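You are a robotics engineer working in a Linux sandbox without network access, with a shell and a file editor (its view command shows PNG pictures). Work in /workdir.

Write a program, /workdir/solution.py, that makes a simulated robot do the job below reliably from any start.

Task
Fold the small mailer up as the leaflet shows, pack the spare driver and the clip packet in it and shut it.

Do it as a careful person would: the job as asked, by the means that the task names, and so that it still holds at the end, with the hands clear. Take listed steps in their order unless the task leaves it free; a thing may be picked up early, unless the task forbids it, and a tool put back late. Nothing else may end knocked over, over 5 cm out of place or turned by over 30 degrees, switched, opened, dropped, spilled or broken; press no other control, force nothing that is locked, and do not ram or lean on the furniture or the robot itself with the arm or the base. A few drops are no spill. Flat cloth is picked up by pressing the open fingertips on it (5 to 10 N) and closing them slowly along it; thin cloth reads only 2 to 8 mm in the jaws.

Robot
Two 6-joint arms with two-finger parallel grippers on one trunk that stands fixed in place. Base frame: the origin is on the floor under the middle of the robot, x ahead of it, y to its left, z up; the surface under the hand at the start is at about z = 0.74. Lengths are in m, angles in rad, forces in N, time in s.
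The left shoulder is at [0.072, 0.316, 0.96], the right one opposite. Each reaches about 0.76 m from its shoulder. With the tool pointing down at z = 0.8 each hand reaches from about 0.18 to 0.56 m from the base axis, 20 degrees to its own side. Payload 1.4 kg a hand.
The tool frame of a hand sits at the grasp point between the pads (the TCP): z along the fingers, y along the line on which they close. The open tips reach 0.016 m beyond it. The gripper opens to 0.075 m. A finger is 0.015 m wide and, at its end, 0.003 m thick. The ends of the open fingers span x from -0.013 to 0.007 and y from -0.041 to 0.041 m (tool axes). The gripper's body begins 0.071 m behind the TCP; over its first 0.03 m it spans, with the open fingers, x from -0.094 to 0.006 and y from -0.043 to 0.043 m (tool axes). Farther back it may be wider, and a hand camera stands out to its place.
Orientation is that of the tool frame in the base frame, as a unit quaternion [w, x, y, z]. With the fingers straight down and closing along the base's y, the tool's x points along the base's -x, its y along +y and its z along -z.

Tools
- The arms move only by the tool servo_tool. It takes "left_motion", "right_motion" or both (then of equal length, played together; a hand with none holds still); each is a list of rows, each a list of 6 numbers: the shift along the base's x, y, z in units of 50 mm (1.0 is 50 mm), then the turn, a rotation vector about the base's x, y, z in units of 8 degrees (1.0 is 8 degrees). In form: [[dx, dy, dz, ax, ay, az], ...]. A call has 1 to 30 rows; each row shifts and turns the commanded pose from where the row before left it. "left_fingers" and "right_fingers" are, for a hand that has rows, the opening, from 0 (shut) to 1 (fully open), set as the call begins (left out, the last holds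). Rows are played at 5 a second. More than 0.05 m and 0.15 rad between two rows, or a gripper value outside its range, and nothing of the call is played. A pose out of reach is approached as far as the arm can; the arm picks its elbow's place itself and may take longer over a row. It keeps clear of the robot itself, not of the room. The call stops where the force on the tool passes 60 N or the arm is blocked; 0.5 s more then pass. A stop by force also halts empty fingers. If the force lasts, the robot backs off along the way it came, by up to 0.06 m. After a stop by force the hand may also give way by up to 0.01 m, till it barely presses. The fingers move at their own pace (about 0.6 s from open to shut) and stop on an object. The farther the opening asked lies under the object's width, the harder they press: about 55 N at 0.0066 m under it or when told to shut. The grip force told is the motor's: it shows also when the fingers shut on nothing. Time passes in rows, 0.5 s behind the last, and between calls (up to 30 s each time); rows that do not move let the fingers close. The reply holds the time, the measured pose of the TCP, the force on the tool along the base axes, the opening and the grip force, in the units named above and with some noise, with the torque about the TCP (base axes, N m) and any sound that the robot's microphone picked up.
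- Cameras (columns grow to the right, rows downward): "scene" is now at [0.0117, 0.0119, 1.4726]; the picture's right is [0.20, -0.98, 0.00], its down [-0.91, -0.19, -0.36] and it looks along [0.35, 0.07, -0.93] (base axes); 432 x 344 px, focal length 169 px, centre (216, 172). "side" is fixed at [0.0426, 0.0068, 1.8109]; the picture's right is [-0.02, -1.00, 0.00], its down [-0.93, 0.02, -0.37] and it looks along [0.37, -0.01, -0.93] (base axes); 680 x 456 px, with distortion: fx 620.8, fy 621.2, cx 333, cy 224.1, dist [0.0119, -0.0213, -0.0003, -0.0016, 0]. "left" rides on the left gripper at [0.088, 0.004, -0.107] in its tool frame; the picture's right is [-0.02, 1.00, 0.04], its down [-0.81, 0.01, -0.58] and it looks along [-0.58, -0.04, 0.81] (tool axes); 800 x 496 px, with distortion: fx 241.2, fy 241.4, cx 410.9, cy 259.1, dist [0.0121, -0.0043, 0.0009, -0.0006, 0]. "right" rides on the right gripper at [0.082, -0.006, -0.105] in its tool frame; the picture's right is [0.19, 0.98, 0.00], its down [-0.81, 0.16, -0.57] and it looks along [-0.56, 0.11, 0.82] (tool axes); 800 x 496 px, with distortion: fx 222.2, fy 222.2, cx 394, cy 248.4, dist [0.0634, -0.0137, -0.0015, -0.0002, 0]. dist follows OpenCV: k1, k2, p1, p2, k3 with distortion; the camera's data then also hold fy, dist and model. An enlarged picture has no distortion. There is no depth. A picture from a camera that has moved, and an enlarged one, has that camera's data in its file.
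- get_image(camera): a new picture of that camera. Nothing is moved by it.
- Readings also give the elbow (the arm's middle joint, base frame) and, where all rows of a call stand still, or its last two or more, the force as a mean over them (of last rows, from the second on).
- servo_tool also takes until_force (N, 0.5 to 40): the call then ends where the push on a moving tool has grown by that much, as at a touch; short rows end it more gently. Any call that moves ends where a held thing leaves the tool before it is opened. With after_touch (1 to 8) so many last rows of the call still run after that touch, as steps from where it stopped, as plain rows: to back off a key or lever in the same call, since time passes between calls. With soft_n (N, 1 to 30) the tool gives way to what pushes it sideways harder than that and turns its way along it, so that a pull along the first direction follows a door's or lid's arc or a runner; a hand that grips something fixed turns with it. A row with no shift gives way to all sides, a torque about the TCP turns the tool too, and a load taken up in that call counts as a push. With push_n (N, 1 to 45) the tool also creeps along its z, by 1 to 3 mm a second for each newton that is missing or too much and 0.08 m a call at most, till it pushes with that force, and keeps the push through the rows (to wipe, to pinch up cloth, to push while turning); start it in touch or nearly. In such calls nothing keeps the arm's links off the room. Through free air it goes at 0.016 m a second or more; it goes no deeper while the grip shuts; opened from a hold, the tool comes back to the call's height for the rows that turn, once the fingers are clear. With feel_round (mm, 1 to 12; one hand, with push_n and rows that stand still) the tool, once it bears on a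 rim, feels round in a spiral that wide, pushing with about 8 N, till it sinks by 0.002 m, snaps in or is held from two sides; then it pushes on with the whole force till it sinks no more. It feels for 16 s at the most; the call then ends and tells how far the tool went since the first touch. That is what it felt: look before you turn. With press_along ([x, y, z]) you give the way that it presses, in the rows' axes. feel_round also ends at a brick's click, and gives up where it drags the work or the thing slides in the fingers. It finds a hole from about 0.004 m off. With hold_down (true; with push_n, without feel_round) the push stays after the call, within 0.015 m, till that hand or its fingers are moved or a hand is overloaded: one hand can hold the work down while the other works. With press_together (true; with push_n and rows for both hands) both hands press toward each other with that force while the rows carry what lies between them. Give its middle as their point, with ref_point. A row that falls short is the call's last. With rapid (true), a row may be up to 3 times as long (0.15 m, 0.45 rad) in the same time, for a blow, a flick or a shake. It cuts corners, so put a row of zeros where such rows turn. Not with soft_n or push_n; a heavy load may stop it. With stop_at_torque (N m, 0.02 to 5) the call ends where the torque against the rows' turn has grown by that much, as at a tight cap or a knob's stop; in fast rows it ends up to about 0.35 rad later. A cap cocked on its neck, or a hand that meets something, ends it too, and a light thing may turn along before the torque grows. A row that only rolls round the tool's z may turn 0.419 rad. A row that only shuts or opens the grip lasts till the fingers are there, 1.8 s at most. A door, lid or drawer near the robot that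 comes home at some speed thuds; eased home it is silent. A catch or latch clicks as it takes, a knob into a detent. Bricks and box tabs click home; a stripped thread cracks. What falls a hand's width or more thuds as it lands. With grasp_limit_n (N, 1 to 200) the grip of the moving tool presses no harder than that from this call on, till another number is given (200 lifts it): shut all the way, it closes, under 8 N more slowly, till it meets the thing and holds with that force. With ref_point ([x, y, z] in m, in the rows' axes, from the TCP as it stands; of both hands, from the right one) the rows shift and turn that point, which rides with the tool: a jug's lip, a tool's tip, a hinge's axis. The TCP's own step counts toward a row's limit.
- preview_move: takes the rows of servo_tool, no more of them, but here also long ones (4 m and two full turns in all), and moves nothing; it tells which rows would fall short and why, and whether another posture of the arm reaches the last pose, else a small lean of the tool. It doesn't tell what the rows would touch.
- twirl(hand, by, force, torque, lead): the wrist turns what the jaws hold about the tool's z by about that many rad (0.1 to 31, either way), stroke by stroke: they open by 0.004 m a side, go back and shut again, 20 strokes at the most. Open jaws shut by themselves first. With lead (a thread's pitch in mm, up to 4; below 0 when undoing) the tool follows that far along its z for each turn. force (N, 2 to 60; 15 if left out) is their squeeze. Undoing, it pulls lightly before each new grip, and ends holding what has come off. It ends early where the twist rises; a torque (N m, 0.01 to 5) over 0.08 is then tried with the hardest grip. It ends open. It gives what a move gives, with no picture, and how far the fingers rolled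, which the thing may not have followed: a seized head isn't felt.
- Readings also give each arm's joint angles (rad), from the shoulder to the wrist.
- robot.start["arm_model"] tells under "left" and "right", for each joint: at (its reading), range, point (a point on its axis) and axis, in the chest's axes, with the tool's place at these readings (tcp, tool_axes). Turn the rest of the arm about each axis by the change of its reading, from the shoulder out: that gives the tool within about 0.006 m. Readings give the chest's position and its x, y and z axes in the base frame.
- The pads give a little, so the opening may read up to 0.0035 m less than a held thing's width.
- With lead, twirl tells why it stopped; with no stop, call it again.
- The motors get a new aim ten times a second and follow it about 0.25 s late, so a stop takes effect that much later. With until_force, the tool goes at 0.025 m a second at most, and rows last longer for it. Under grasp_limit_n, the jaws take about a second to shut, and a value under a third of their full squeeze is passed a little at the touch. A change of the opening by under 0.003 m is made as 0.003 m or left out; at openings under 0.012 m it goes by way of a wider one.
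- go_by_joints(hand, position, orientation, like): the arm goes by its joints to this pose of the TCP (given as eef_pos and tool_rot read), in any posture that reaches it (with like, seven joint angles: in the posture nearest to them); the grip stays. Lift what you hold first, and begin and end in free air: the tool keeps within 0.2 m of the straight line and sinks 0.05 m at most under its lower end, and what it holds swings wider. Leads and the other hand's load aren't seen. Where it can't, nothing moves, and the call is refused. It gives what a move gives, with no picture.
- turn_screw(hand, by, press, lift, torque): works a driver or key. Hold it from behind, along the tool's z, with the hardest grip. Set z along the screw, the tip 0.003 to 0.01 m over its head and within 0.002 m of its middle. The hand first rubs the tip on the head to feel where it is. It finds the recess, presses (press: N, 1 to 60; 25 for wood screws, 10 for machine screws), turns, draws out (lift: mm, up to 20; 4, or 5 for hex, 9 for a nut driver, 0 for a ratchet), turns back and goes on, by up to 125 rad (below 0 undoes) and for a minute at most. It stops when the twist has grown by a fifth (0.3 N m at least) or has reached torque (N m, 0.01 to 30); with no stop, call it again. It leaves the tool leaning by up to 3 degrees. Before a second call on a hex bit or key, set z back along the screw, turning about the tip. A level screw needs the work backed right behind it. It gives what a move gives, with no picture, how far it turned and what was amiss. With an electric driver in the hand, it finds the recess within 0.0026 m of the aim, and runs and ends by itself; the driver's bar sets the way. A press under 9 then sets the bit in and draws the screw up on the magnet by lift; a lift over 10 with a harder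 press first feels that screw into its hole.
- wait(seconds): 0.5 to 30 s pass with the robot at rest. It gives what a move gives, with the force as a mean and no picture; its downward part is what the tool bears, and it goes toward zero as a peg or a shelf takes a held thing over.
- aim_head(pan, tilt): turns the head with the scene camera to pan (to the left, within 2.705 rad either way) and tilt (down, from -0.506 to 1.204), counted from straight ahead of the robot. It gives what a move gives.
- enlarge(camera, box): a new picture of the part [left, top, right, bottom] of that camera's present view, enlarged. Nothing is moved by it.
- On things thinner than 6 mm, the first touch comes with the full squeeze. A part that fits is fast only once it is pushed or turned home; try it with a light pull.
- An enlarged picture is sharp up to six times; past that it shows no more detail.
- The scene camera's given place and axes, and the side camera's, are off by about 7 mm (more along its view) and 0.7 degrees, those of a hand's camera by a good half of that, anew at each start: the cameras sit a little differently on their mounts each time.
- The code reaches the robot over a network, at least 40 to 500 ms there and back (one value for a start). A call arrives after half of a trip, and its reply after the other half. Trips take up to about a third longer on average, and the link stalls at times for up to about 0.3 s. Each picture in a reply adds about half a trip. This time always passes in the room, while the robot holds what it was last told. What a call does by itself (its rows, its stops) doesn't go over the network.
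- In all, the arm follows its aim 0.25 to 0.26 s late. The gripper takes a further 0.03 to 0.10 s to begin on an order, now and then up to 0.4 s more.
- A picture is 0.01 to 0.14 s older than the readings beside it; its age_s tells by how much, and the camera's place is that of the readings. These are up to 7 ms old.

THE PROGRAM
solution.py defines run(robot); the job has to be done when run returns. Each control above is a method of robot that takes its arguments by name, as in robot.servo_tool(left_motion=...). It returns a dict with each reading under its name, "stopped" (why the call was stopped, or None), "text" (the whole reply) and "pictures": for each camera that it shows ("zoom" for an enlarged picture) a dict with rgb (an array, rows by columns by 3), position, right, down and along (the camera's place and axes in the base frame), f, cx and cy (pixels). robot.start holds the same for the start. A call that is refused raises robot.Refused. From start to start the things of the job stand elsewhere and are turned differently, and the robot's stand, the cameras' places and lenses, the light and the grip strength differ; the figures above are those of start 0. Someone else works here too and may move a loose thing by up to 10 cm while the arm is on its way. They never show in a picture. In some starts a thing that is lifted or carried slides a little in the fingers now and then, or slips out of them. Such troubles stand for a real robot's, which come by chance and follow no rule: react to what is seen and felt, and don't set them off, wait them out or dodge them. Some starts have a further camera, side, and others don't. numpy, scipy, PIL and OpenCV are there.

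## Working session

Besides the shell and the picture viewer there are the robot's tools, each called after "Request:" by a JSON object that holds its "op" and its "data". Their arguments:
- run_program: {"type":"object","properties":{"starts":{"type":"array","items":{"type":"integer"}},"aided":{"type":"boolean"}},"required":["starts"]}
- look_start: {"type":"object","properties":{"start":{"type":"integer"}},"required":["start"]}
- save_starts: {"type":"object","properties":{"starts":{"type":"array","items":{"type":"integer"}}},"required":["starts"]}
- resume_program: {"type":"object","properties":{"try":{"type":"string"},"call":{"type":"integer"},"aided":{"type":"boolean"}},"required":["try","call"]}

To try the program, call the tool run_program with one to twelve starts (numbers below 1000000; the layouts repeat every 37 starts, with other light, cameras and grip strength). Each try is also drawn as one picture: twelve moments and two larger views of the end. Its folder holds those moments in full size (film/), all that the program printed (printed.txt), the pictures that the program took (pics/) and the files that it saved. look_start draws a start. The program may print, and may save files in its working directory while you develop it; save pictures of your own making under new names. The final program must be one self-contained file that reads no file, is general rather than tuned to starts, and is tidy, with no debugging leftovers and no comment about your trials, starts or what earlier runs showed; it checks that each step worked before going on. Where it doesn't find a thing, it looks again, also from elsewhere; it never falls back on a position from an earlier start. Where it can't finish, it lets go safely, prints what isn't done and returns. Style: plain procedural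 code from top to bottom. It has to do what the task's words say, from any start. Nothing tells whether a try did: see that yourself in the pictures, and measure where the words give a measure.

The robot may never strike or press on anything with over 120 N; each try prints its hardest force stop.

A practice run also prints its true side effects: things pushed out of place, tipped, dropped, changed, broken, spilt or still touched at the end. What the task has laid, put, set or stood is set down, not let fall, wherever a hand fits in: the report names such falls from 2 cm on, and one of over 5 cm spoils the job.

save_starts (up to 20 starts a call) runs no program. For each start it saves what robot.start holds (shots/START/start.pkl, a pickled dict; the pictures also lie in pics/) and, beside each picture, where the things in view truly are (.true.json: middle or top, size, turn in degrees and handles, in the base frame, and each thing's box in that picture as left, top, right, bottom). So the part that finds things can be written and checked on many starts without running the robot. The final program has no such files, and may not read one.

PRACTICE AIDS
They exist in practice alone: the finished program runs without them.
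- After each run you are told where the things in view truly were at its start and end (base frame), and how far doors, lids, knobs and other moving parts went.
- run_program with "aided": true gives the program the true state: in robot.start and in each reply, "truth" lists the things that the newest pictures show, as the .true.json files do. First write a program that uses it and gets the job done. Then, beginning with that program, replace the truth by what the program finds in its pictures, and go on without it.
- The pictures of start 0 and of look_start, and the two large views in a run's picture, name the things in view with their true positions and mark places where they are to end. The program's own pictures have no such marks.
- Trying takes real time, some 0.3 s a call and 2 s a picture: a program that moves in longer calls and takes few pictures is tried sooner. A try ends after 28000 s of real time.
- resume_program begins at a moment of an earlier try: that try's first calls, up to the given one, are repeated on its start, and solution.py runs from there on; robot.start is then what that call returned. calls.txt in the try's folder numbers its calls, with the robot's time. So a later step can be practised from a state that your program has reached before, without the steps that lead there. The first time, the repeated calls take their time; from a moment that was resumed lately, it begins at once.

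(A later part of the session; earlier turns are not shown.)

Request:
{"op": "run_program", "data": {"starts": [3,22,81,86,88,90,99,73], "aided": true}}

```text
start 3: the program ran to its end; ended at 1370 s after 591 calls; force stops 0; side effects: none; picture: runs/094_start3/film.png
truly, at the start (base frame, m): small mailer middle [0.515, -0.053, 0.74], turned 86.0 degrees; spare driver middle [0.337, -0.386, 0.747], turned -141.0 degrees; small mailer inside top [0.511, -0.052, 0.741], turned 86.0 degrees; clip packet middle [0.39, 0.242, 0.746], turned -104.0 degrees; small mailer left lid wing middle [0.349, -0.139, 0.74], turned to 0.0 degrees (shut 90.0, open 0.0); small mailer right lid wing middle [0.363, 0.057, 0.74], turned to 0.0 degrees (shut 90.0, open 0.0); small mailer tuck flap middle [0.281, -0.036, 0.74], turned to -0.0 degrees (shut 90.0, open 0.0); small mailer left back ear middle [0.428, -0.154, 0.74], turned to 0.0 degrees (shut 90.0, open 0.0); small mailer lid middle [0.356, -0.041, 0.74], turned to -0.0 degrees (shut 90.0, open 0.0); small mailer left wall top middle [0.504, -0.202, 0.74], turned to -0.0 degrees (shut 90.0, open 0.0); small mailer left inner wall middle [0.502, -0.234, 0.74], turned to -0.0 degrees (shut 90.0, open 0.0); small mailer left outer wall middle [0.507, -0.17, 0.74], turned to -0.0 degrees (shut 90.0, open 0.0); small mailer right back ear middle [0.444, 0.06, 0.74], turned to 0.0 degrees (shut 90.0, open 0.0); small mailer back wall middle [0.435, -0.047, 0.74], turned to -0.0 degrees (shut 90.0, open 0.0); small mailer left front ear middle [0.586, -0.166, 0.74], turned to -0.0 degrees (shut 90.0, open 0.0); small mailer right outer wall middle [0.524, 0.065, 0.74], turned to -0.0 degrees (shut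 90.0, open 0.0)
truly, at the end (base frame, m): small mailer middle [0.419, 0.006, 0.74], turned -89.0 degrees; spare driver middle [0.432, 0.01, 0.75], turned -87.0 degrees; clip packet middle [0.431, 0.004, 0.766], turned 92.0 degrees; small mailer left wall top middle [0.417, 0.091, 0.798], turned to 92.2 degrees (shut 90.0, open 0.0); small mailer left front ear middle [0.388, 0.09, 0.768], turned to 89.4 degrees (shut 90.0, open 0.0); small mailer right wall top middle [0.421, -0.08, 0.798], turned to 86.1 degrees (shut 90.0, open 0.0); small mailer left outer wall middle [0.417, 0.094, 0.769], turned to 89.5 degrees (shut 90.0, open 0.0); small mailer left inner wall middle [0.417, 0.087, 0.769], turned to 87.1 degrees (shut 90.0, open 0.0); small mailer left lid wing middle [0.419, 0.083, 0.774], turned to 88.9 degrees (shut 90.0, open 0.0); small mailer right front ear middle [0.392, -0.08, 0.768], turned to 89.4 degrees (shut 90.0, open 0.0); small mailer right outer wall middle [0.421, -0.083, 0.769], turned to 89.5 degrees (shut 90.0, open 0.0); small mailer left back ear middle [0.446, 0.091, 0.767], turned to 89.5 degrees (shut 90.0, open 0.0); small mailer right inner wall middle [0.421, -0.076, 0.77], turned to 93.1 degrees (shut 90.0, open 0.0); small mailer right lid wing middle [0.422, -0.066, 0.775], turned to 103.2 degrees (shut 90.0, open 0.0); small mailer right back ear middle [0.449, -0.079, 0.767], turned to 89.5 degrees (shut 90.0, open 0.0); small mailer lid middle [0.42, 0.006, 0.795], turned to 91.5 degrees (shut 90.0, open 0.0)
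truly, parts that move: small mailer left lid wing turns from 90 (shut) to 0 (open) degrees: 0 at the start, 0 to 172 on the way, 88.9 at the end; small mailer right lid wing turns from 90 (shut) to 0 (open) degrees: 0 at the start, -0.9 to 172 on the way, 103.2 at the end; small mailer tuck flap turns from 90 (shut) to 0 (open) degrees: -0 at the start, -0 to 116.6 on the way, 88 at the end; small mailer left back ear turns from 90 (shut) to 0 (open) degrees: 0 at the start, -22.3 to 148 on the way, 89.5 at the end; small mailer lid turns from 90 (shut) to 0 (open) degrees: -0 at the start, -1.2 to 91.5 on the way, 91.5 at the end; small mailer left wall top turns from 90 (shut) to 0 (open) degrees: -0 at the start, -0 to 98.9 on the way, 92.2 at the end; small mailer left inner wall turns from 90 (shut) to 0 (open) degrees: -0 at the start, -0.3 to 107.4 on the way, 87.1 at the end; small mailer left outer wall turns from 90 (shut) to 0 (open) degrees: -0 at the start, -0.1 to 90.4 on the way, 89.5 at the end

start 22: the program ran to its end; ended at 1192 s after 602 calls; force stops 0; side effects: none; picture: runs/094_start22/film.png
truly, at the start (base frame, m): small mailer middle [0.309, 0.252, 0.735], turned -129.0 degrees; spare driver middle [0.242, 0.45, 0.742], turned -38.0 degrees; small mailer inside top [0.312, 0.25, 0.736], turned -129.0 degrees; clip packet middle [0.574, -0.064, 0.74], turned 6.0 degrees; small mailer front wall middle [0.247, 0.303, 0.735], turned to 0.0 degrees (shut 90.0, open 0.0); small mailer left front ear middle [0.315, 0.385, 0.735], turned to -0.0 degrees (shut 90.0, open 0.0); small mailer right front ear middle [0.18, 0.218, 0.735], turned to -0.0 degrees (shut 90.0, open 0.0); small mailer left outer wall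 middle [0.383, 0.344, 0.735], turned to -0.0 degrees (shut 90.0, open 0.0); small mailer right outer wall middle [0.235, 0.161, 0.735], turned to -0.0 degrees (shut 90.0, open 0.0); small mailer left wall top middle [0.403, 0.369, 0.735], turned to -0.0 degrees (shut 90.0, open 0.0); small mailer back wall middle [0.372, 0.202, 0.735], turned to -0.0 degrees (shut 90.0, open 0.0); small mailer right wall top middle [0.215, 0.136, 0.735], turned to -0.0 degrees (shut 90.0, open 0.0); small mailer left back ear middle [0.438, 0.286, 0.735], turned to 0.0 degrees (shut 90.0, open 0.0); small mailer left inner wall middle [0.423, 0.393, 0.735], turned to -0.0 degrees (shut 90.0, open 0.0); small mailer right back ear middle [0.303, 0.119, 0.735], turned to 0.0 degrees (shut 90.0, open 0.0); small mailer right inner wall middle [0.195, 0.111, 0.735], turned to -0.0 degrees (shut 90.0, open 0.0)
truly, at the end (base frame, m): small mailer middle [0.419, -0.002, 0.735], turned -90.0 degrees; spare driver middle [0.437, -0.006, 0.745], turned -91.0 degrees; small mailer inside top [0.423, -0.002, 0.736], turned -90.0 degrees; clip packet middle [0.432, 0.003, 0.761], turned 91.0 degrees; small mailer right wall top middle [0.419, -0.087, 0.793], turned to 84.8 degrees (shut 90.0, open 0.0); small mailer left wall top middle [0.418, 0.083, 0.793], turned to 81.8 degrees (shut 90.0, open 0.0); small mailer right front ear middle [0.39, -0.087, 0.763], turned to 89.4 degrees (shut 90.0, open 0.0); small mailer right outer wall middle [0.419, -0.091, 0.764], turned to 89.5 degrees (shut 90.0, open 0.0); small mailer left front ear middle [0.389, 0.083, 0.763], turned to 89.4 degrees (shut 90.0, open 0.0); small mailer left outer wall middle [0.418, 0.086, 0.764], turned to 89.6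 degrees (shut 90.0, open 0.0); small mailer right inner wall middle [0.419, -0.084, 0.765], turned to 94.4 degrees (shut 90.0, open 0.0); small mailer right lid wing middle [0.42, -0.08, 0.769], turned to 89.0 degrees (shut 90.0, open 0.0); small mailer left inner wall middle [0.418, 0.079, 0.765], turned to 97.4 degrees (shut 90.0, open 0.0); small mailer left lid wing middle [0.419, 0.075, 0.769], turned to 89.0 degrees (shut 90.0, open 0.0); small mailer right back ear middle [0.447, -0.087, 0.762], turned to 89.5 degrees (shut 90.0, open 0.0); small mailer left back ear middle [0.447, 0.083, 0.762], turned to 89.5 degrees (shut 90.0, open 0.0)
truly, parts that move: small mailer front wall turns from 90 (shut) to 0 (open) degrees: 0 at the start, 0 to 153.9 on the way, 89.2 at the end; small mailer left front ear turns from 90 (shut) to 0 (open) degrees: -0 at the start, -51.3 to 156.1 on the way, 89.4 at the end; small mailer right front ear turns from 90 (shut) to 0 (open) degrees: -0 at the start, -55.1 to 152.2 on the way, 89.4 at the end; small mailer left outer wall turns from 90 (shut) to 0 (open) degrees: -0 at the start, -0.1 to 90.5 on the way, 89.6 at the end; small mailer right outer wall turns from 90 (shut) to 0 (open) degrees: -0 at the start, -0.1 to 90.4 on the way, 89.5 at the end; small mailer left wall top turns from 90 (shut) to 0 (open) degrees: -0 at the start, -0 to 98.9 on the way, 81.8 at the end; small mailer back wall turns from 90 (shut) to 0 (open) degrees: -0 at the start, -0 to 158.6 on the way, 91.3 at the end; small mailer right wall top turns from 90 (shut) to 0 (open) degrees: -0 at the start, -0 to 98.4 on the way, 84.8 at the end

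start 81: the program ran to its end; ended at 174 s after 109 calls; force stops 0; side effects: none; picture: runs/094_start81/film.png
truly, at the start (base frame, m): small mailer middle [0.49, -0.122, 0.75], turned -44.0 degrees; spare driver middle [0.542, 0.173, 0.758], turned 103.0 degrees; small mailer inside top [0.493, -0.119, 0.751], turned -44.0 degrees; clip packet middle [0.635, -0.465, 0.757], turned 70.0 degrees; small mailer right front ear middle [0.512, -0.253, 0.75], turned to -0.0 degrees (shut 90.0, open 0.0); small mailer front wall middle [0.434, -0.179, 0.75], turned to 0.0 degrees (shut 90.0, open 0.0)
truly, at the end (base frame, m): small mailer middle [0.49, -0.122, 0.75], turned -44.0 degrees; spare driver middle [0.524, 0.37, 0.758], turned 91.0 degrees; small mailer inside top [0.493, -0.119, 0.751], turned -44.0 degrees; clip packet middle [0.666, -0.48, 0.757], turned 64.0 degrees
truly, parts that move: small mailer right front ear turns from 90 (shut) to 0 (open) degrees: -0 at the start, -0 to -0 on the way, -0 at the end; small mailer front wall turns from 90 (shut) to 0 (open) degrees: 0 at the start, 0 to 0 on the way, 0 at the end; small mailer left front ear turns from 90 (shut) to 0 (open) degrees: -0 at the start, -0 to -0 on the way, -0 at the end; small mailer right outer wall turns from 90 (shut) to 0 (open) degrees: -0 at the start, -0 to -0 on the way, -0 at the end; small mailer right wall top turns from 90 (shut) to 0 (open) degrees: -0 at the start, -0 to -0 on the way, -0 at the end; small mailer right inner wall turns from 90 (shut) to 0 (open) degrees: -0 at the start, -0 to -0 on the way, -0 at the end; small mailer left outer wall turns from 90 (shut) to 0 (open) degrees: -0 at the start, -0 to -0 on the way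, -0 at the end; small mailer left wall top turns from 90 (shut) to 0 (open) degrees: -0 at the start, -0 to -0 on the way, -0 at the end
The mailer is not folded, packed and shut: the clip packet is out of reach.

start 86: the program ran to its end; ended at 1113 s after 509 calls; force stops 0; side effects: none; picture: runs/094_start86/film.png
truly, at the start (base frame, m): small mailer middle [0.486, -0.1, 0.735], turned -125.0 degrees; spare driver middle [0.507, 0.117, 0.743], turned -176.0 degrees; small mailer inside top [0.489, -0.102, 0.736], turned -125.0 degrees; clip packet middle [0.495, -0.42, 0.741], turned -133.0 degrees; small mailer right inner wall middle [0.381, -0.248, 0.735], turned to -0.0 degrees (shut 90.0, open 0.0); small mailer right wall top middle [0.399, -0.222, 0.735], turned to -0.0 degrees (shut 90.0, open 0.0)
truly, at the end (base frame, m): small mailer middle [0.441, 0.005, 0.735], turned -90.0 degrees; spare driver middle [0.458, 0.001, 0.746], turned 89.0 degrees; small mailer inside top [0.445, 0.004, 0.736], turned -90.0 degrees; clip packet middle [0.495, -0.42, 0.741], turned -133.0 degrees; small mailer right lid wing middle [0.491, -0.094, 0.843], turned to 0.6 degrees (shut 90.0, open 0.0); small mailer left lid wing middle [0.493, 0.102, 0.843], turned to -1.2 degrees (shut 90.0, open 0.0); small mailer tuck flap middle [0.485, 0.004, 0.917], turned to 15.1 degrees (shut 90.0, open 0.0); small mailer right wall top middle [0.441, -0.081, 0.793], turned to 83.1 degrees (shut 90.0, open 0.0); small mailer left wall top middle [0.442, 0.09, 0.794], turned to 80.7 degrees (shut 90.0, open 0.0); small mailer right back ear middle [0.469, -0.081, 0.762], turned to 89.5 degrees (shut 90.0, open 0.0); small mailer right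 outer wall middle [0.441, -0.084, 0.764], turned to 89.6 degrees (shut 90.0, open 0.0); small mailer right inner wall middle [0.441, -0.077, 0.766], turned to 96.2 degrees (shut 90.0, open 0.0); small mailer lid middle [0.492, 0.004, 0.843], turned to -0.6 degrees (shut 90.0, open 0.0); small mailer right front ear middle [0.411, -0.08, 0.763], turned to 89.4 degrees (shut 90.0, open 0.0); small mailer left back ear middle [0.47, 0.089, 0.762], turned to 89.5 degrees (shut 90.0, open 0.0); small mailer left outer wall middle [0.442, 0.093, 0.764], turned to 89.6 degrees (shut 90.0, open 0.0)
truly, parts that move: small mailer right inner wall turns from 90 (shut) to 0 (open) degrees: -0 at the start, -0.1 to 110.8 on the way, 96.2 at the end; small mailer right wall top turns from 90 (shut) to 0 (open) degrees: -0 at the start, -0 to 99.2 on the way, 83.1 at the end; small mailer right outer wall turns from 90 (shut) to 0 (open) degrees: -0 at the start, -0.4 to 90.4 on the way, 89.6 at the end; small mailer right back ear turns from 90 (shut) to 0 (open) degrees: 0 at the start, -64.4 to 151.5 on the way, 89.5 at the end; small mailer right front ear turns from 90 (shut) to 0 (open) degrees: -0 at the start, -55.7 to 152.2 on the way, 89.4 at the end; small mailer right lid wing turns from 90 (shut) to 0 (open) degrees: 0 at the start, 0 to 9.6 on the way, 0.6 at the end; small mailer back wall turns from 90 (shut) to 0 (open) degrees: -0 at the start, -0 to 158.2 on the way, 90.7 at the end; small mailer front wall turns from 90 (shut) to 0 (open) degrees: 0 at the start, 0 to 154 on the way, 89.4 at the end
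The mailer is not packed and shut: the spare driver was not found.

start 88: the program ran to its end; ended at 1246 s after 598 calls; force stops 0; side effects: none; picture: runs/094_start88/film.png
truly, at the start (base frame, m): small mailer middle [0.47, -0.174, 0.742], turned 15.0 degrees; spare driver middle [0.607, 0.267, 0.75], turned -141.0 degrees; small mailer inside top [0.469, -0.17, 0.743], turned 15.0 degrees; clip packet middle [0.373, -0.358, 0.748], turned -50.0 degrees; small mailer left inner wall middle [0.295, -0.22, 0.742], turned to -0.0 degrees (shut 90.0, open 0.0); small mailer left wall top middle [0.325, -0.212, 0.742], turned to -0.0 degrees (shut 90.0, open 0.0); small mailer left outer wall middle [0.357, -0.204, 0.742], turned to -0.0 degrees (shut 90.0, open 0.0); small mailer left front ear middle [0.387, -0.278, 0.742], turned to -0.0 degrees (shut 90.0, open 0.0); small mailer left back ear middle [0.346, -0.125, 0.742], turned to 0.0 degrees (shut 90.0, open 0.0); small mailer front wall middle [0.491, -0.252, 0.742], turned to 0.0 degrees (shut 90.0, open 0.0); small mailer left lid wing middle [0.335, -0.044, 0.742], turned to 0.0 degrees (shut 90.0, open 0.0); small mailer back wall middle [0.45, -0.096, 0.742], turned to -0.0 degrees (shut 90.0, open 0.0); small mailer lid middle [0.43, -0.02, 0.742], turned to -0.0 degrees (shut 90.0, open 0.0); small mailer right front ear middle [0.594, -0.223, 0.742], turned to -0.0 degrees (shut 90.0, open 0.0); small mailer right outer wall middle [0.584, -0.144, 0.742], turned to -0.0 degrees (shut 90.0, open 0.0); small mailer right back ear middle [0.554, -0.07, 0.742], turned to 0.0 degrees (shut 90.0, open 0.0)
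truly, at the end (base frame, m): small mailer middle [0.433, 0.005, 0.742], turned -91.0 degrees; spare driver middle [0.446, 0.001, 0.753], turned 90.0 degrees; small mailer inside top [0.437, 0.005, 0.743], turned -91.0 degrees; clip packet middle [0.444, 0.007, 0.769], turned 91.0 degrees; small mailer left wall top middle [0.435, 0.09, 0.8], turned to 83.0 degrees (shut 90.0, open 0.0); small mailer left front ear middle [0.405, 0.09, 0.77], turned to 89.4 degrees (shut 90.0, open 0.0); small mailer right wall top middle [0.432, -0.08, 0.8], turned to 85.0 degrees (shut 90.0, open 0.0); small mailer left outer wall middle [0.435, 0.093, 0.771], turned to 89.6 degrees (shut 90.0, open 0.0); small mailer right front ear middle [0.403, -0.08, 0.77], turned to 89.4 degrees (shut 90.0, open 0.0); small mailer left inner wall middle [0.434, 0.086, 0.773], turned to 96.2 degrees (shut 90.0, open 0.0); small mailer left lid wing middle [0.436, 0.082, 0.777], turned to 89.0 degrees (shut 90.0, open 0.0); small mailer right outer wall middle [0.432, -0.084, 0.771], turned to 89.5 degrees (shut 90.0, open 0.0); small mailer right inner wall middle [0.432, -0.076, 0.772], turned to 94.3 degrees (shut 90.0, open 0.0); small mailer left back ear middle [0.463, 0.09, 0.769], turned to 89.5 degrees (shut 90.0, open 0.0); small mailer right lid wing middle [0.434, -0.072, 0.777], turned to 89.0 degrees (shut 90.0, open 0.0); small mailer right back ear middle [0.461, -0.081, 0.769], turned to 89.5 degrees (shut 90.0, open 0.0)
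truly, parts that move: small mailer left inner wall turns from 90 (shut) to 0 (open) degrees: -0 at the start, -0.1 to 111.3 on the way, 96.2 at the end; small mailer left wall top turns from 90 (shut) to 0 (open) degrees: -0 at the start, -0 to 98.9 on the way, 83 at the end; small mailer left outer wall turns from 90 (shut) to 0 (open) degrees: -0 at the start, -0.5 to 90.4 on the way, 89.6 at the end; small mailer left front ear turns from 90 (shut) to 0 (open) degrees: -0 at the start, -55.1 to 149.7 on the way, 89.4 at the end; small mailer left back ear turns from 90 (shut) to 0 (open) degrees: 0 at the start, -30.4 to 138.2 on the way, 89.5 at the end; small mailer front wall turns from 90 (shut) to 0 (open) degrees: 0 at the start, 0 to 153.8 on the way, 89.3 at the end; small mailer left lid wing turns from 90 (shut) to 0 (open) degrees: 0 at the start, 0 to 172 on the way, 89 at the end; small mailer back wall turns from 90 (shut) to 0 (open) degrees: -0 at the start, -0 to 149.7 on the way, 91.2 at the end

start 90: the program ran to its end; ended at 1756 s after 793 calls; force stops 1, the hardest at 66 N; side effects: none; picture: runs/094_start90/film.png
truly, at the start (base frame, m): small mailer middle [0.461, 0.066, 0.735], turned -69.0 degrees; spare driver middle [0.463, -0.136, 0.742], turned -58.0 degrees; small mailer inside top [0.464, 0.067, 0.736], turned -69.0 degrees; clip packet middle [0.419, 0.393, 0.741], turned 6.0 degrees; small mailer left inner wall middle [0.397, 0.236, 0.735], turned to -0.0 degrees (shut 90.0, open 0.0); small mailer left wall top middle [0.408, 0.206, 0.735], turned to -0.0 degrees (shut 90.0, open 0.0); small mailer left front ear middle [0.349, 0.139, 0.735], turned to -0.0 degrees (shut 90.0, open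 0.0); small mailer left outer wall middle [0.419, 0.176, 0.735], turned to -0.0 degrees (shut 90.0, open 0.0); small mailer left back ear middle [0.497, 0.194, 0.735], turned to 0.0 degrees (shut 90.0, open 0.0); small mailer front wall middle [0.386, 0.038, 0.735], turned to 0.0 degrees (shut 90.0, open 0.0); small mailer left lid wing middle [0.576, 0.214, 0.735], turned to 0.0 degrees (shut 90.0, open 0.0); small mailer back wall middle [0.536, 0.095, 0.735], turned to -0.0 degrees (shut 90.0, open 0.0); small mailer lid middle [0.61, 0.122, 0.735], turned to -0.0 degrees (shut 90.0, open 0.0); small mailer right front ear middle [0.425, -0.062, 0.735], turned to -0.0 degrees (shut 90.0, open 0.0); small mailer right inner wall middle [0.525, -0.104, 0.735], turned to -0.0 degrees (shut 90.0, open 0.0); small mailer right outer wall middle [0.502, -0.044, 0.735], turned to -0.0 degrees (shut 90.0, open 0.0)
truly, at the end (base frame, m): small mailer middle [0.443, 0.006, 0.735], turned -93.0 degrees; spare driver middle [0.462, 0.007, 0.745], turned -91.0 degrees; small mailer inside top [0.447, 0.005, 0.736], turned -93.0 degrees; clip packet middle [0.458, 0.002, 0.762], turned -91.0 degrees; small mailer right wall top middle [0.438, -0.08, 0.793], turned to 81.1 degrees (shut 90.0, open 0.0); small mailer left wall top middle [0.448, 0.091, 0.793], turned to 84.3 degrees (shut 90.0, open 0.0); small mailer left front ear middle [0.419, 0.092, 0.763], turned to 89.4 degrees (shut 90.0, open 0.0); small mailer right front ear middle [0.408, -0.078, 0.763], turned to 89.4 degrees (shut 90.0, open 0.0); small mailer right outer wall middle [0.437, -0.083, 0.764], turned to 89.6 degrees (shut 90.0, open 0.0); small mailer left outer wall middle [0.448, 0.094, 0.764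], turned to 89.5 degrees (shut 90.0, open 0.0); small mailer right inner wall middle [0.438, -0.076, 0.766], turned to 98.1 degrees (shut 90.0, open 0.0); small mailer left inner wall middle [0.448, 0.087, 0.765], turned to 95.0 degrees (shut 90.0, open 0.0); small mailer left lid wing middle [0.449, 0.083, 0.77], turned to 89.0 degrees (shut 90.0, open 0.0); small mailer right lid wing middle [0.439, -0.072, 0.77], turned to 89.0 degrees (shut 90.0, open 0.0); small mailer right back ear middle [0.466, -0.081, 0.762], turned to 89.5 degrees (shut 90.0, open 0.0); small mailer left back ear middle [0.476, 0.089, 0.762], turned to 89.5 degrees (shut 90.0, open 0.0)
truly, parts that move: small mailer left inner wall turns from 90 (shut) to 0 (open) degrees: -0 at the start, -0.2 to 111.3 on the way, 95 at the end; small mailer left wall top turns from 90 (shut) to 0 (open) degrees: -0 at the start, -0 to 98.9 on the way, 84.3 at the end; small mailer left front ear turns from 90 (shut) to 0 (open) degrees: -0 at the start, -56.8 to 156.7 on the way, 89.4 at the end; small mailer left outer wall turns from 90 (shut) to 0 (open) degrees: -0 at the start, -1.3 to 90.4 on the way, 89.5 at the end; small mailer left back ear turns from 90 (shut) to 0 (open) degrees: 0 at the start, -39.3 to 147.4 on the way, 89.5 at the end; small mailer front wall turns from 90 (shut) to 0 (open) degrees: 0 at the start, -0.1 to 154.3 on the way, 89.3 at the end; small mailer left lid wing turns from 90 (shut) to 0 (open) degrees: 0 at the start, 0 to 172 on the way, 89 at the end; small mailer back wall turns from 90 (shut) to 0 (open) degrees: -0 at the start, -0.1 to 151.9 on the way, 91.2 at the end

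start 99: the program ran to its end; ended at 1282 s after 566 calls; force stops 0; side effects: none; picture: runs/094_start99/film.png
truly, at the start (base frame, m): small mailer middle [0.531, 0.122, 0.733], turned 17.0 degrees; spare driver middle [0.545, -0.057, 0.742], turned -150.0 degrees; small mailer inside top [0.53, 0.126, 0.735], turned 17.0 degrees; clip packet middle [0.412, 0.477, 0.74], turned -145.0 degrees; small mailer left lid wing middle [0.39, 0.245, 0.733], turned to 0.0 degrees (shut 90.0, open 0.0); small mailer left back ear middle [0.405, 0.165, 0.733], turned to 0.0 degrees (shut 90.0, open 0.0); small mailer left inner wall middle [0.358, 0.067, 0.733], turned to -0.0 degrees (shut 90.0, open 0.0); small mailer left wall top middle [0.388, 0.077, 0.733], turned to -0.0 degrees (shut 90.0, open 0.0); small mailer lid middle [0.483, 0.274, 0.733], turned to -0.0 degrees (shut 90.0, open 0.0); small mailer left outer wall middle [0.419, 0.087, 0.733], turned to -0.0 degrees (shut 90.0, open 0.0); small mailer tuck flap middle [0.461, 0.346, 0.733], turned to -0.0 degrees (shut 90.0, open 0.0); small mailer back wall middle [0.507, 0.199, 0.733], turned to -0.0 degrees (shut 90.0, open 0.0); small mailer left front ear middle [0.452, 0.014, 0.733], turned to -0.0 degrees (shut 90.0, open 0.0); small mailer right lid wing middle [0.577, 0.304, 0.733], turned to 0.0 degrees (shut 90.0, open 0.0); small mailer right back ear middle [0.61, 0.229, 0.733], turned to 0.0 degrees (shut 90.0, open 0.0); small mailer front wall middle [0.555, 0.045, 0.733], turned to 0.0 degrees (shut 90.0, open 0.0)
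truly, at the end (base frame, m): small mailer middle [0.453, 0.004, 0.733], turned -90.0 degrees; spare driver middle [0.474, 0.008, 0.745], turned -89.0 degrees; small mailer inside top [0.457, 0.004, 0.735], turned -90.0 degrees; clip packet middle [0.469, 0.003, 0.762], turned 91.0 degrees; small mailer left wall top middle [0.453, 0.089, 0.792], turned to 84.2 degrees (shut 90.0, open 0.0); small mailer right wall top middle [0.453, -0.081, 0.792], turned to 82.4 degrees (shut 90.0, open 0.0); small mailer left front ear middle [0.423, 0.089, 0.761], turned to 89.4 degrees (shut 90.0, open 0.0); small mailer right front ear middle [0.424, -0.081, 0.761], turned to 89.4 degrees (shut 90.0, open 0.0); small mailer left outer wall middle [0.453, 0.092, 0.763], turned to 89.5 degrees (shut 90.0, open 0.0); small mailer right outer wall middle [0.453, -0.085, 0.763], turned to 89.6 degrees (shut 90.0, open 0.0); small mailer left inner wall middle [0.453, 0.085, 0.764], turned to 95.0 degrees (shut 90.0, open 0.0); small mailer right inner wall middle [0.453, -0.078, 0.764], turned to 96.8 degrees (shut 90.0, open 0.0); small mailer left lid wing middle [0.454, 0.081, 0.768], turned to 89.0 degrees (shut 90.0, open 0.0); small mailer right lid wing middle [0.454, -0.073, 0.768], turned to 90.0 degrees (shut 90.0, open 0.0); small mailer left back ear middle [0.481, 0.089, 0.76], turned to 89.5 degrees (shut 90.0, open 0.0); small mailer right back ear middle [0.482, -0.081, 0.76], turned to 89.5 degrees (shut 90.0, open 0.0)
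truly, parts that move: small mailer left lid wing turns from 90 (shut) to 0 (open) degrees: 0 at the start, -8.5 to 172 on the way, 89 at the end; small mailer left back ear turns from 90 (shut) to 0 (open) degrees: 0 at the start, -73.4 to 147.5 on the way, 89.5 at the end; small mailer left inner wall turns from 90 (shut) to 0 (open) degrees: -0 at the start, -0.3 to 111 on the way, 95 at the end; small mailer left wall top turns from 90 (shut) to 0 (open) degrees: -0 at the start, -0 to 98.8 on the way, 84.2 at the end; small mailer lid turns from 90 (shut) to 0 (open) degrees: -0 at the start, -2.8 to 91.4 on the way, 91.4 at the end; small mailer left outer wall turns from 90 (shut) to 0 (open) degrees: -0 at the start, -0.9 to 90.4 on the way, 89.5 at the end; small mailer tuck flap turns from 90 (shut) to 0 (open) degrees: -0 at the start, -0 to 120.3 on the way, 88.2 at the end; small mailer back wall turns from 90 (shut) to 0 (open) degrees: -0 at the start, -0 to 159 on the way, 91.3 at the end

start 73: the program ran to its end; ended at 1171 s after 506 calls; force stops 0; side effects: none; picture: runs/094_start73/film.png
truly, at the start (base frame, m): small mailer middle [0.525, 0.038, 0.743], turned 127.0 degrees; spare driver middle [0.521, 0.315, 0.75], turned -170.0 degrees; small mailer inside top [0.521, 0.036, 0.745], turned 127.0 degrees; clip packet middle [0.635, -0.21, 0.75], turned 171.0 degrees; small mailer right back ear middle [0.397, 0.076, 0.743], turned to 0.0 degrees (shut 90.0, open 0.0); small mailer right lid wing middle [0.338, 0.02, 0.743], turned to 0.0 degrees (shut 90.0, open 0.0); small mailer right inner wall middle [0.415, 0.183, 0.743], turned to 0.0 degrees (shut 90.0, open 0.0); small mailer right wall top middle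 [0.434, 0.158, 0.743], turned to -0.0 degrees (shut 90.0, open 0.0); small mailer right outer wall middle [0.454, 0.132, 0.743], turned to -0.0 degrees (shut 90.0, open 0.0); small mailer lid middle [0.398, -0.058, 0.743], turned to -0.0 degrees (shut 90.0, open 0.0); small mailer back wall middle [0.46, -0.01, 0.743], turned to -0.0 degrees (shut 90.0, open 0.0); small mailer right front ear middle [0.523, 0.172, 0.743], turned to -0.0 degrees (shut 90.0, open 0.0); small mailer tuck flap middle [0.338, -0.103, 0.743], turned to -0.0 degrees (shut 90.0, open 0.0); small mailer front wall middle [0.589, 0.087, 0.743], turned to 0.0 degrees (shut 90.0, open 0.0); small mailer left lid wing middle [0.457, -0.136, 0.743], turned to 0.0 degrees (shut 90.0, open 0.0); small mailer left back ear middle [0.527, -0.095, 0.743], turned to 0.0 degrees (shut 90.0, open 0.0)
truly, at the end (base frame, m): small mailer middle [0.453, -0.008, 0.743], turned -86.0 degrees; spare driver middle [0.476, -0.01, 0.753], turned 92.0 degrees; small mailer inside top [0.457, -0.008, 0.745], turned -86.0 degrees; clip packet middle [0.526, -0.37, 0.75], turned 91.0 degrees; small mailer right lid wing middle [0.512, -0.102, 0.852], turned to 1.0 degrees (shut 90.0, open 0.0); small mailer left lid wing middle [0.499, 0.093, 0.852], turned to -0.1 degrees (shut 90.0, open 0.0); small mailer tuck flap middle [0.499, -0.005, 0.925], turned to 19.0 degrees (shut 90.0, open 0.0); small mailer right wall top middle [0.458, -0.093, 0.802], turned to 84.9 degrees (shut 90.0, open 0.0); small mailer right outer wall middle [0.459, -0.096, 0.773], turned to 89.5 degrees (shut 90.0, open 0.0); small mailer right inner wall middle [0.458, -0.089, 0.774], turned to 94.4 degrees (shut 90.0, open 0.0); small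 mailer left wall top middle [0.447, 0.077, 0.802], turned to 86.2 degrees (shut 90.0, open 0.0); small mailer lid middle [0.506, -0.005, 0.851], turned to -0.5 degrees (shut 90.0, open 0.0); small mailer right front ear middle [0.429, -0.095, 0.771], turned to 89.4 degrees (shut 90.0, open 0.0); small mailer left back ear middle [0.476, 0.079, 0.771], turned to 89.4 degrees (shut 90.0, open 0.0); small mailer left outer wall middle [0.447, 0.08, 0.773], turned to 89.5 degrees (shut 90.0, open 0.0); small mailer left inner wall middle [0.447, 0.073, 0.774], turned to 93.0 degrees (shut 90.0, open 0.0)
truly, parts that move: small mailer right back ear turns from 90 (shut) to 0 (open) degrees: 0 at the start, -32.5 to 147.7 on the way, 89.4 at the end; small mailer right lid wing turns from 90 (shut) to 0 (open) degrees: 0 at the start, 0 to 9.1 on the way, 1 at the end; small mailer right inner wall turns from 90 (shut) to 0 (open) degrees: 0 at the start, -0.4 to 110.9 on the way, 94.4 at the end; small mailer right wall top turns from 90 (shut) to 0 (open) degrees: -0 at the start, -0 to 98.7 on the way, 84.9 at the end; small mailer right outer wall turns from 90 (shut) to 0 (open) degrees: -0 at the start, -1.1 to 90.4 on the way, 89.5 at the end; small mailer lid turns from 90 (shut) to 0 (open) degrees: -0 at the start, -0.6 to 9.6 on the way, -0.5 at the end; small mailer back wall turns from 90 (shut) to 0 (open) degrees: -0 at the start, -0 to 150.2 on the way, 89.5 at the end; small mailer right front ear turns from 90 (shut) to 0 (open) degrees: -0 at the start, -55.3 to 156.6 on the way, 89.4 at the end
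The mailer is not packed and shut: the spare driver was not found.
```

```bash
cd /workdir; bash dev/b.sh 94 3 22 81 86 88 90 99 73; cat src/e_items.py
```

```text
[3] 4 strokes; e222,0.15|591 tuck_in moved(-5 -9 1) lid=92 tuck=88 Lwing=90 Rwing=90/103 # end 591 t=1369 real 1338 cpu 120
[22] 5 strokes; e216,-0.17|602 tuck_in lid=92 tuck=88 Lwing=90 # end 602 t=1192 real 1183 cpu 121
[81] 0 strokes; e358,0.03|CUT 62 <lambda> the jaws are empty|CUT 86 <lambda> the jaws are empty| # end 109 t=174 real 102 cpu 8
[86] 6 strokes; e350,0.17|487 <lambda>  # end 509 t=1113 real 1001 cpu 95
[88] 2 strokes; e346,0.13|AGAIN(273 fold_ears front=84 back=69 Lfe=89 Lbe=76)|CUT 452 <lambda> the jaws are empty|598 tuck_in moved(-4 -5 -1) lid=91 tuck=88 # end 598 t=1246 real 1241 cpu 122
[90] 14 strokes; e352,-0.12|88 slide_blank+20 stopped in row 3 (right hand): the arm was blocked (hand on something ou|CUT 88 <lambda> stopped in row 3 (right hand): the arm was blocked (hand on something outs|106 slide_blank+20 stopped in row 3 (right hand): the arm was blocked (hand on something o|CUT 106 <lambda> stopped in row 3 (right hand): the arm was blocked (hand on something out|124 slide_blank+20 stopped in row 3 (right hand): the arm was blocked (hand on something o|CUT 124 <lambda> stopped in row 3 (right hand): the arm was blocked (hand on something out|141 slide_blank+20 stopped in row 3 (right hand): the force on the tool passed its limit a|CUT 141 <lambda> stopped in row 3 (right hand): the force on the tool passed its limit at |159 slide_blank+20 stopped in row 3 (right hand): the arm was blocked (hand on something o|CUT 159 <lambda> stopped in row 3 (right hand): the arm was blocked (hand on something out|177 slide_blank+20 stopped in row 3 (right hand): the arm was blocked (hand on something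 o|CUT 177 <lambda> stopped in row 3 (right hand): the arm was blocked (hand on something out|195 slide_blank+20 stopped in row 3 (right hand): the arm was blocked (hand on something o|CUT 195 <lambda> stopped in row 3 (right hand): the arm was blocked (hand on something out|213 slide_blank+20 stopped in row 3 (right hand): the arm was blocked (hand on something o|CUT 213 <lambda> stopped in row 3 (right hand): the arm was blocked (hand on something out|232 slide_blank+20 stopped in row 3 (right hand): the arm was blocked (hand on something o|CUT 232 <lambda> stopped in row 3 (right hand): the arm was blocked (hand on something out|251 slide_blank+20 stopped in row 2 (right hand): the arm was blocked (hand on something o|CUT 251 <lambda> stopped in row 2 (right hand): the arm was blocked (hand on something out|425 fold_front_wall moved(-1 -1 1) err [ 3.4  0.5 -0.1] tilt 0 front=92 Lfe=-33/-30 Rfe=-28|CUT 648 <lambda> the jaws are empty|793 tuck_in moved(-2 -5 -3) lid=91 tuck=88 Rwing=90 # end 793 t=1755 real 1525 cpu 123
[99] 2 strokes; e378,-0.23|566 tuck_in moved(2 -6 0) lid=92 tuck=88 Lwing=90 # end 566 t=1282 real 1253 cpu 119
[73] 5 strokes; e370,-0.05|484 <lambda>  # end 506 t=1170 real 1030 cpu 104


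# ---------------------------------------------------------------- the driver and the packet

DRIVER, PACKET = 'spare driver', 'clip packet'
SIZES = {DRIVER: (76, 36, 18), PACKET: (70, 45, 16)}  # roughly, and without the driver's blue terminals
UPRIGHT_GRIPS = [at([0, 0, -CARD], camera) for camera in (0, 180)]


def working_place(yaw):
    """Where the mailer is folded: lid to one side for the first two walls, then lid away from the robot."""
    a, b = S['edge']
    return frame([np.clip(a + 75 + 60 * abs(b), 410, 458), -70 * cos(yaw), S['table']], rz=yaw)


def tints(view, points):
    """The colours at these points, as logarithms of their ratios to the table's colour."""
    return np.log((colours_at(view, points) + 4) / (S['colours'][view['camera']][0] + 4))


def spot_item(name, view, area):
    """Look for an item in a part of a picture. Notes its pose and tells whether it was found."""
    height, cell = SIZES[name][2], 1.5
    top, foot = (tints(view, map_points(area, cell, z - CARD)) for z in (height, 3))
    if name == PACKET:
        mask = np.all([morph(t[..., 1] - t[..., 2] > .8, cv2.MORPH_CLOSE, 5) for t in (top, foot)], 0)
    else:
        light, grey = np.clip(128 + 100 * top.mean(2), 0, 255), np.ptp(top, axis=2) < .3
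        ground = np.where(grey & (light > 80), light, np.median(np.r_[128, light[grey & (light > 80)]]))
        mask = morph(grey & (light - 19 > cv2.medianBlur(ground.astype(np.uint8), 81)), cv2.MORPH_CLOSE, 7)
    found = []
    for contour in cv2.findContours(morph(mask, cv2.MORPH_OPEN, 7), cv2.RETR_EXTERNAL, cv2.CHAIN_APPROX_NONE)[0]:
        middle, sides, yaw = cv2.minAreaRect((contour[:, 0, ::-1] * cell + [area[0], area[2]]).astype(np.float32))
        item = frame([*middle, S['table']], rz=yaw + 90 * (sides[0] < sides[1]))
        misfit = abs(np.log((np.sort(sides)[::-1] + cell) / SIZES[name][:2])).max()
        ends = tints(view, apply(item, [[(s * (max(sides) / 2 + d), 0, 7) for d in range(1, 12)] for s in (-1, 1)]))
        if misfit < .35 and (name == PACKET or np.mean(ends[..., 2] - ends[..., 0] > .3) > .15):
            found.append((misfit, item))
    if found:
        S['items'][name] = min(found, key=lambda one: one[0])[1]
    return bool(found)


def around(item):
    x, y, _ = item[:3, 3]
    return x - 160, x + 160, y - 160, y + 160


def find_item(name):
    """Look for an item where it was last seen, then all over the table, then with the hands' cameras."""
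    near = S['edge'][0]
    areas = [(near - 80, near + 440, y - 260, y + 260) for y in (-390, 390, 0)]
    areas = [around(S['items'][name])] + areas if name in S['items'] else areas
    stand_by(WIDE, 180)
    for area in areas:
        corners = [(x, y, S['table']) for x, y in product(area[:2], area[2:])]
        if spot_item(name, close_up(corners, 0), area):
            return
    for place in ((330, 340, 170), (330, 520, 220), (450, 250, 260)):
        stand_by(place)
        if any(spot_item(name, photo(h), (near - 80, near + 440, -650, 650)) for h in SIDE):
            return
    raise RuntimeError(f'the {name} was not found')


def hovering(way):
    return pose([-40 * way[0, 2], -40 * way[1, 2], 75]) @ way


def fits(h, way):
    """Whether a hand can take a pose and rise from it, with room to spare toward the robot's body."""
    parts = apply(way, [(85, 0, -115), (-70, 40, -85), (-70, -40, -85), (-44, 0, -166)])
    room = norm(np.maximum(abs(parts) - [150, 400, 850], 0), axis=1).min()
    return room > 55 and all(margin(h, T) > .06 for T in (way, pose([10, 0, 35]) @ way, hovering(way)))


def handy_grip(item):
    """The hand and the upright grip with which an item is best taken for packing, or None."""
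    h = L if item[1, 3] > 0 else R
    grip = max(UPRIGHT_GRIPS, key=lambda grip: margin(h, item @ grip))
    return (h, grip) if fits(h, item @ grip) else None


def take(h, name, grip):
    """Look at an item from just above, and close the jaws on it."""
    before = S['items'][name]
    go({h: swing_to(h, hovering(before @ grip))}, {h: 75}, grip=200, step=40, still=2)
    seen = spot_item(name, photo(h), around(before))
    change = inv(before) @ S['items'][name]
    if not seen or norm(change[:3, 3]) > 35 or abs(change[1, 0]) > .3:
        raise InterruptedError(f'the {name} has been moved')
    way = S['items'][name] @ frame(rz=180 * (change[0, 0] < 0)) @ grip
    go({h: raised(way, 25)}, still=1)
    way = pose(shortfall(h, raised(way, 25))) @ way
    go({h: [way, pressed(way, 2)]}, step=10, still=1)
    height = -shortfall(h, way)[2]
    if height > 10:
        raise InterruptedError(f'a finger has come down on the {name}')
    close_jaws(h, raised(way, height + 2), 12)
    carry(h, raised(way, 30), 12)


def carry(h, path, step=25):
    go({h: path}, step=step)
    if gap(h) < 12:
        raise InterruptedError('the jaws are empty')


def put_down(h, way, above):
    """Lower the held item until it bears, open just enough and draw the fingers out."""
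    carry(h, [drawn(way, 20), pressed(way, 1.5)], 10)
    go({h: way}, {h: gap(h) + 7}, grip=200, still=3)
    go({h: [drawn(way, 20), above]}, step=14)


def needed_room():
    """The cells of the table's map that the blank and the hands will sweep over."""
    points = map_points()
    needed = (abs(points[..., 1]) < 300) & (points[..., 0] < working_place(0)[0, 3] + 280)
    if not S['folds']['back']:
        shift = turning_place() - apply(S['box'], MIDDLE)
        needed |= np.any([footprint(pose(t * shift) @ S['box']) for t in np.linspace(0, 1, 12)], 0)
    return needed


def distance_from(cells):
    return GRID * cv2.distanceTransform(1 - cells.astype(np.uint8), cv2.DIST_L2, 5)


def is_parked(name):
    x, y, _ = S['items'][name][:3, 3]
    room = sample(distance_from(needed_room()), np.array([[y - AREA[2], x - AREA[0]]]) / GRID)
    return room[0] > 45 and handy_grip(S['items'][name]) is not None


def parking_spots(name):
    """For each hand, the best poses in which an item would be out of the way and handy."""
    points = map_points()
    room = distance_from(needed_room())
    table = distance_from(1 - morph(table_mask(colours_at(photo('scene'), points)), cv2.MORPH_CLOSE, 21))
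    free = (room > 56) & (table > 35) & (behind_edge(points) > 55) & (behind_edge(points) < 330)
    for other, item in S['items'].items():
        free &= (other == name) | (norm(points - item[:3, 3], axis=2) > 115)
    cost = norm(points - S['items'][name][:3, 3], axis=2) - 3 * np.minimum([room, table, behind_edge(points)], 75).sum(0)
    spots = {}
    for h, s in SIDE.items():
        near = (free & (np.hypot(points[..., 0] - 60, points[..., 1] - 300 * s) < 480) & (points[..., 1] * s > 0))[::5, ::3]
        best = points[::5, ::3][near][cost[::5, ::3][near].argsort()[:60]]
        poses = (frame(p, rz=yaw) for p, yaw in product(best, range(0, 360, 30)))
        spots[h] = [T for T in poses if handy_grip(pose([12, 0, 0]) @ T) and handy_grip(pose([-12, 0, 0]) @ T)]
    return spots


def park(name):
    """Move an item to where it is out of the way and handy, with the plainest grip that reaches both places."""
    item, spots = S['items'][name], parking_spots(name)
    options = product((0, -12, 12), (0, -10, 10, -20, 20), range(-50, 51, 10), (0, -7, 7, -14, 14))
    for along, skew, lean, tilt in sorted(options, key=lambda option: np.abs(option) @ [2, 2, 1, 4]):
        for h, camera in product(SIDE, (0, 180)):
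            grip = at([along, 0, 25 * sin(abs(tilt)) + 6 * sin(abs(lean)) - CARD], camera + skew, lean, tilt)
            spot = next((T for T in spots[h] if fits(h, T @ grip)), None) if fits(h, item @ grip) else None
            if spot is not None:
                take(h, name, grip)
                carry(h, swing_to(h, raised(spot @ grip, 30)))
                S['items'][name] = spot
                put_down(h, spot @ grip, hovering(spot @ grip))
                return
    raise RuntimeError(f'the {name} is out of reach')


def pack(name):
    """Lay an item along the back of the box, the packet on the driver. The hand tilts to get past the lid."""
    h, grip = handy_grip(S['items'][name])
    S['flip'] = h == R
    take(h, name, grip)
    half = (gap(h) + 1) / 2
    height, tilt = (CARD, 23) if name == DRIVER else (SIZES[DRIVER][2], 16)
    way = frame([0, 22 - half, height], rx=tilt) @ at([0, half, 0], 180)
    over = at([0, -12, 100], 180, -5, -22)
    carry(h, swing_to(h, placed(pose([-230, -10, 0]) @ over)))
    carry(h, placed(over))
    S['items'][name] = S['box'] @ pose([0, 22, 0])
    put_down(h, pose(shortfall(h, placed(over)) * [1, 1, 0]) @ placed(way), placed(over))
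    act(L, pose([-150, -10, 20]) @ over)


def is_packed(name):
    x, y, _ = apply(inv(S['box']), S['items'][name][:3, 3])
    return abs(x) < 66 and abs(y) < 42


# ---------------------------------------------------------------- bringing the blank to its place

# Pairs of places on the blank's outline between which two fingertips can hold it: x, y and the outward bearing.
CLASPS = [[(0, -103, 270), (0, 263, 90)], [(0, -103, 270), (-80, 209, 145)], [(0, -103, 270), (80, 209, 35)],
          [(137, -58, 315), (-80, 209, 145)], [(-137, -58, 225), (80, 209, 35)],
          [(137, -58, 315), (-137, 58, 135)], [(-137, -58, 225), (137, 58, 45)]]


def turning_place():
    return np.array([np.interp(S['edge'][0], [180, 250, 380], [395, 445, 505]), 0, S['table']])


def clasp_blank(poses):
    """How the hands can hold the blank by its edges while it goes through these poses: for each hand, the
    waypoints beside the edge, pushing up to it and holding it, in the mailer's frame."""
    def across(clasp):
        return abs(bearing(poses[3][:2, :2] @ np.subtract(*clasp)[:2]) - 90)

    for clasp in np.roll(sorted(CLASPS + [c[::-1] for c in CLASPS], key=across)[:3], -S['try'], 0):
        axis, ways = bearing(np.subtract(*clasp)), {}
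        for ((h, s), (x, y, out)), lean in product(zip(SIDE.items(), clasp), (0, 10, -10, 20, 30, 40)):
            way = pressed(frame([x, y, -CARD], rz=axis - 90) @ at([0, 0, 6 * sin(abs(lean))], 180, -lean, 12 * s), 4)
            beside = pose([18 * cos(out), 18 * sin(out), 0]) @ way
            if h not in ways and all(behind_edge((T @ beside)[:3, 5]) > 22 and fits(h, T @ way) for T in poses):
                ways[h] = np.array([beside] + [loaded(way, [-s * push * cos(axis), -s * push * sin(axis), -down])
                                               for push, down in ((3, 4), (5.5, 4), (2.5, 3))])
        if len(ways) == 2:
            return ways
    return None


def slide_blank(shift, turn):
    """Set a fingertip of each hand on the table beside the flat blank, and slide it between them."""
    middle = apply(S['box'], MIDDLE)
    for away, share in product((0, 80, -80), (1, .5, .25)):
        poses = [frame(middle + t * (shift + [away, 0, 0]), rz=t * turn) @ pose(-middle) @ S['box']
                 for t in np.linspace(0, share, 7)]
        ways = clasp_blank(poses)
        if ways:
            break
    else:
        raise RuntimeError('the flat mailer is out of reach')
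    go({h: swing_to(h, poses[0] @ raised(ways[h][0], 35)) for h in SIDE}, {L: 0, R: 0}, step=40)
    go({h: poses[0] @ [raised(ways[h][0], 8), ways[h][0]] for h in SIDE}, step=12)
    ways = {h: pose([0, 0, -shortfall(h, poses[0] @ way[0])[2]]) @ way for h, way in ways.items()}
    go({h: poses[0] @ ways[h][1:] for h in SIDE}, step=10, still=1)
    ways = {h: inv(poses[0]) @ pose(-shortfall(h, poses[0] @ way[3])) @ poses[0] @ way for h, way in ways.items()}
    travel = {h: ((poses[1] - poses[0]) @ way[3])[:3, 5] for h, way in ways.items()}
    friction = {h: 1.4 * travel[h] / (norm(travel[h]) + .5) for h in SIDE}
    for T in poses[1:] + poses[-1:]:
        goals = {h: T @ way[3] for h, way in ways.items()}
        go({h: loaded(goal, goal[:3, 4] + friction[h]) for h, goal in goals.items()}, step=14)
        for h, goal in goals.items():
            friction[h] += shortfall(h, goal) * [.08, .08, 0]
            friction[h] *= min(1, 5 / (norm(friction[h]) + .01))
    go({h: poses[-1] @ [pressed(way[3], 2), raised(way[0], 8), raised(way[0], 35)] for h, way in ways.items()}, step=15)


def slide_to(goal, yaw, tolerance):
    """Bring the blank's middle to the goal and turn it to yaw, if given. After a poor stroke, hold it elsewhere."""
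    S['try'], expected = 0, np.inf
    for stroke in range(12):
        shift = (goal - apply(S['box'], MIDDLE)) * [1, 1, 0]
        turn = 0 if yaw is None else bearing((inv(S['box']) @ frame(rz=yaw))[:, 0])
        size = norm([*shift, 2.5 * turn])
        if size < tolerance + stroke:
            return
        share = min(1, 130 / size)
        S['try'], expected = S['try'] + int(size > expected), size * (1 - share / 2)
        perform(lambda: slide_blank(shift * share, turn * share))
        find_blank()
    raise RuntimeError("the flat mailer doesn't follow the fingers")
```

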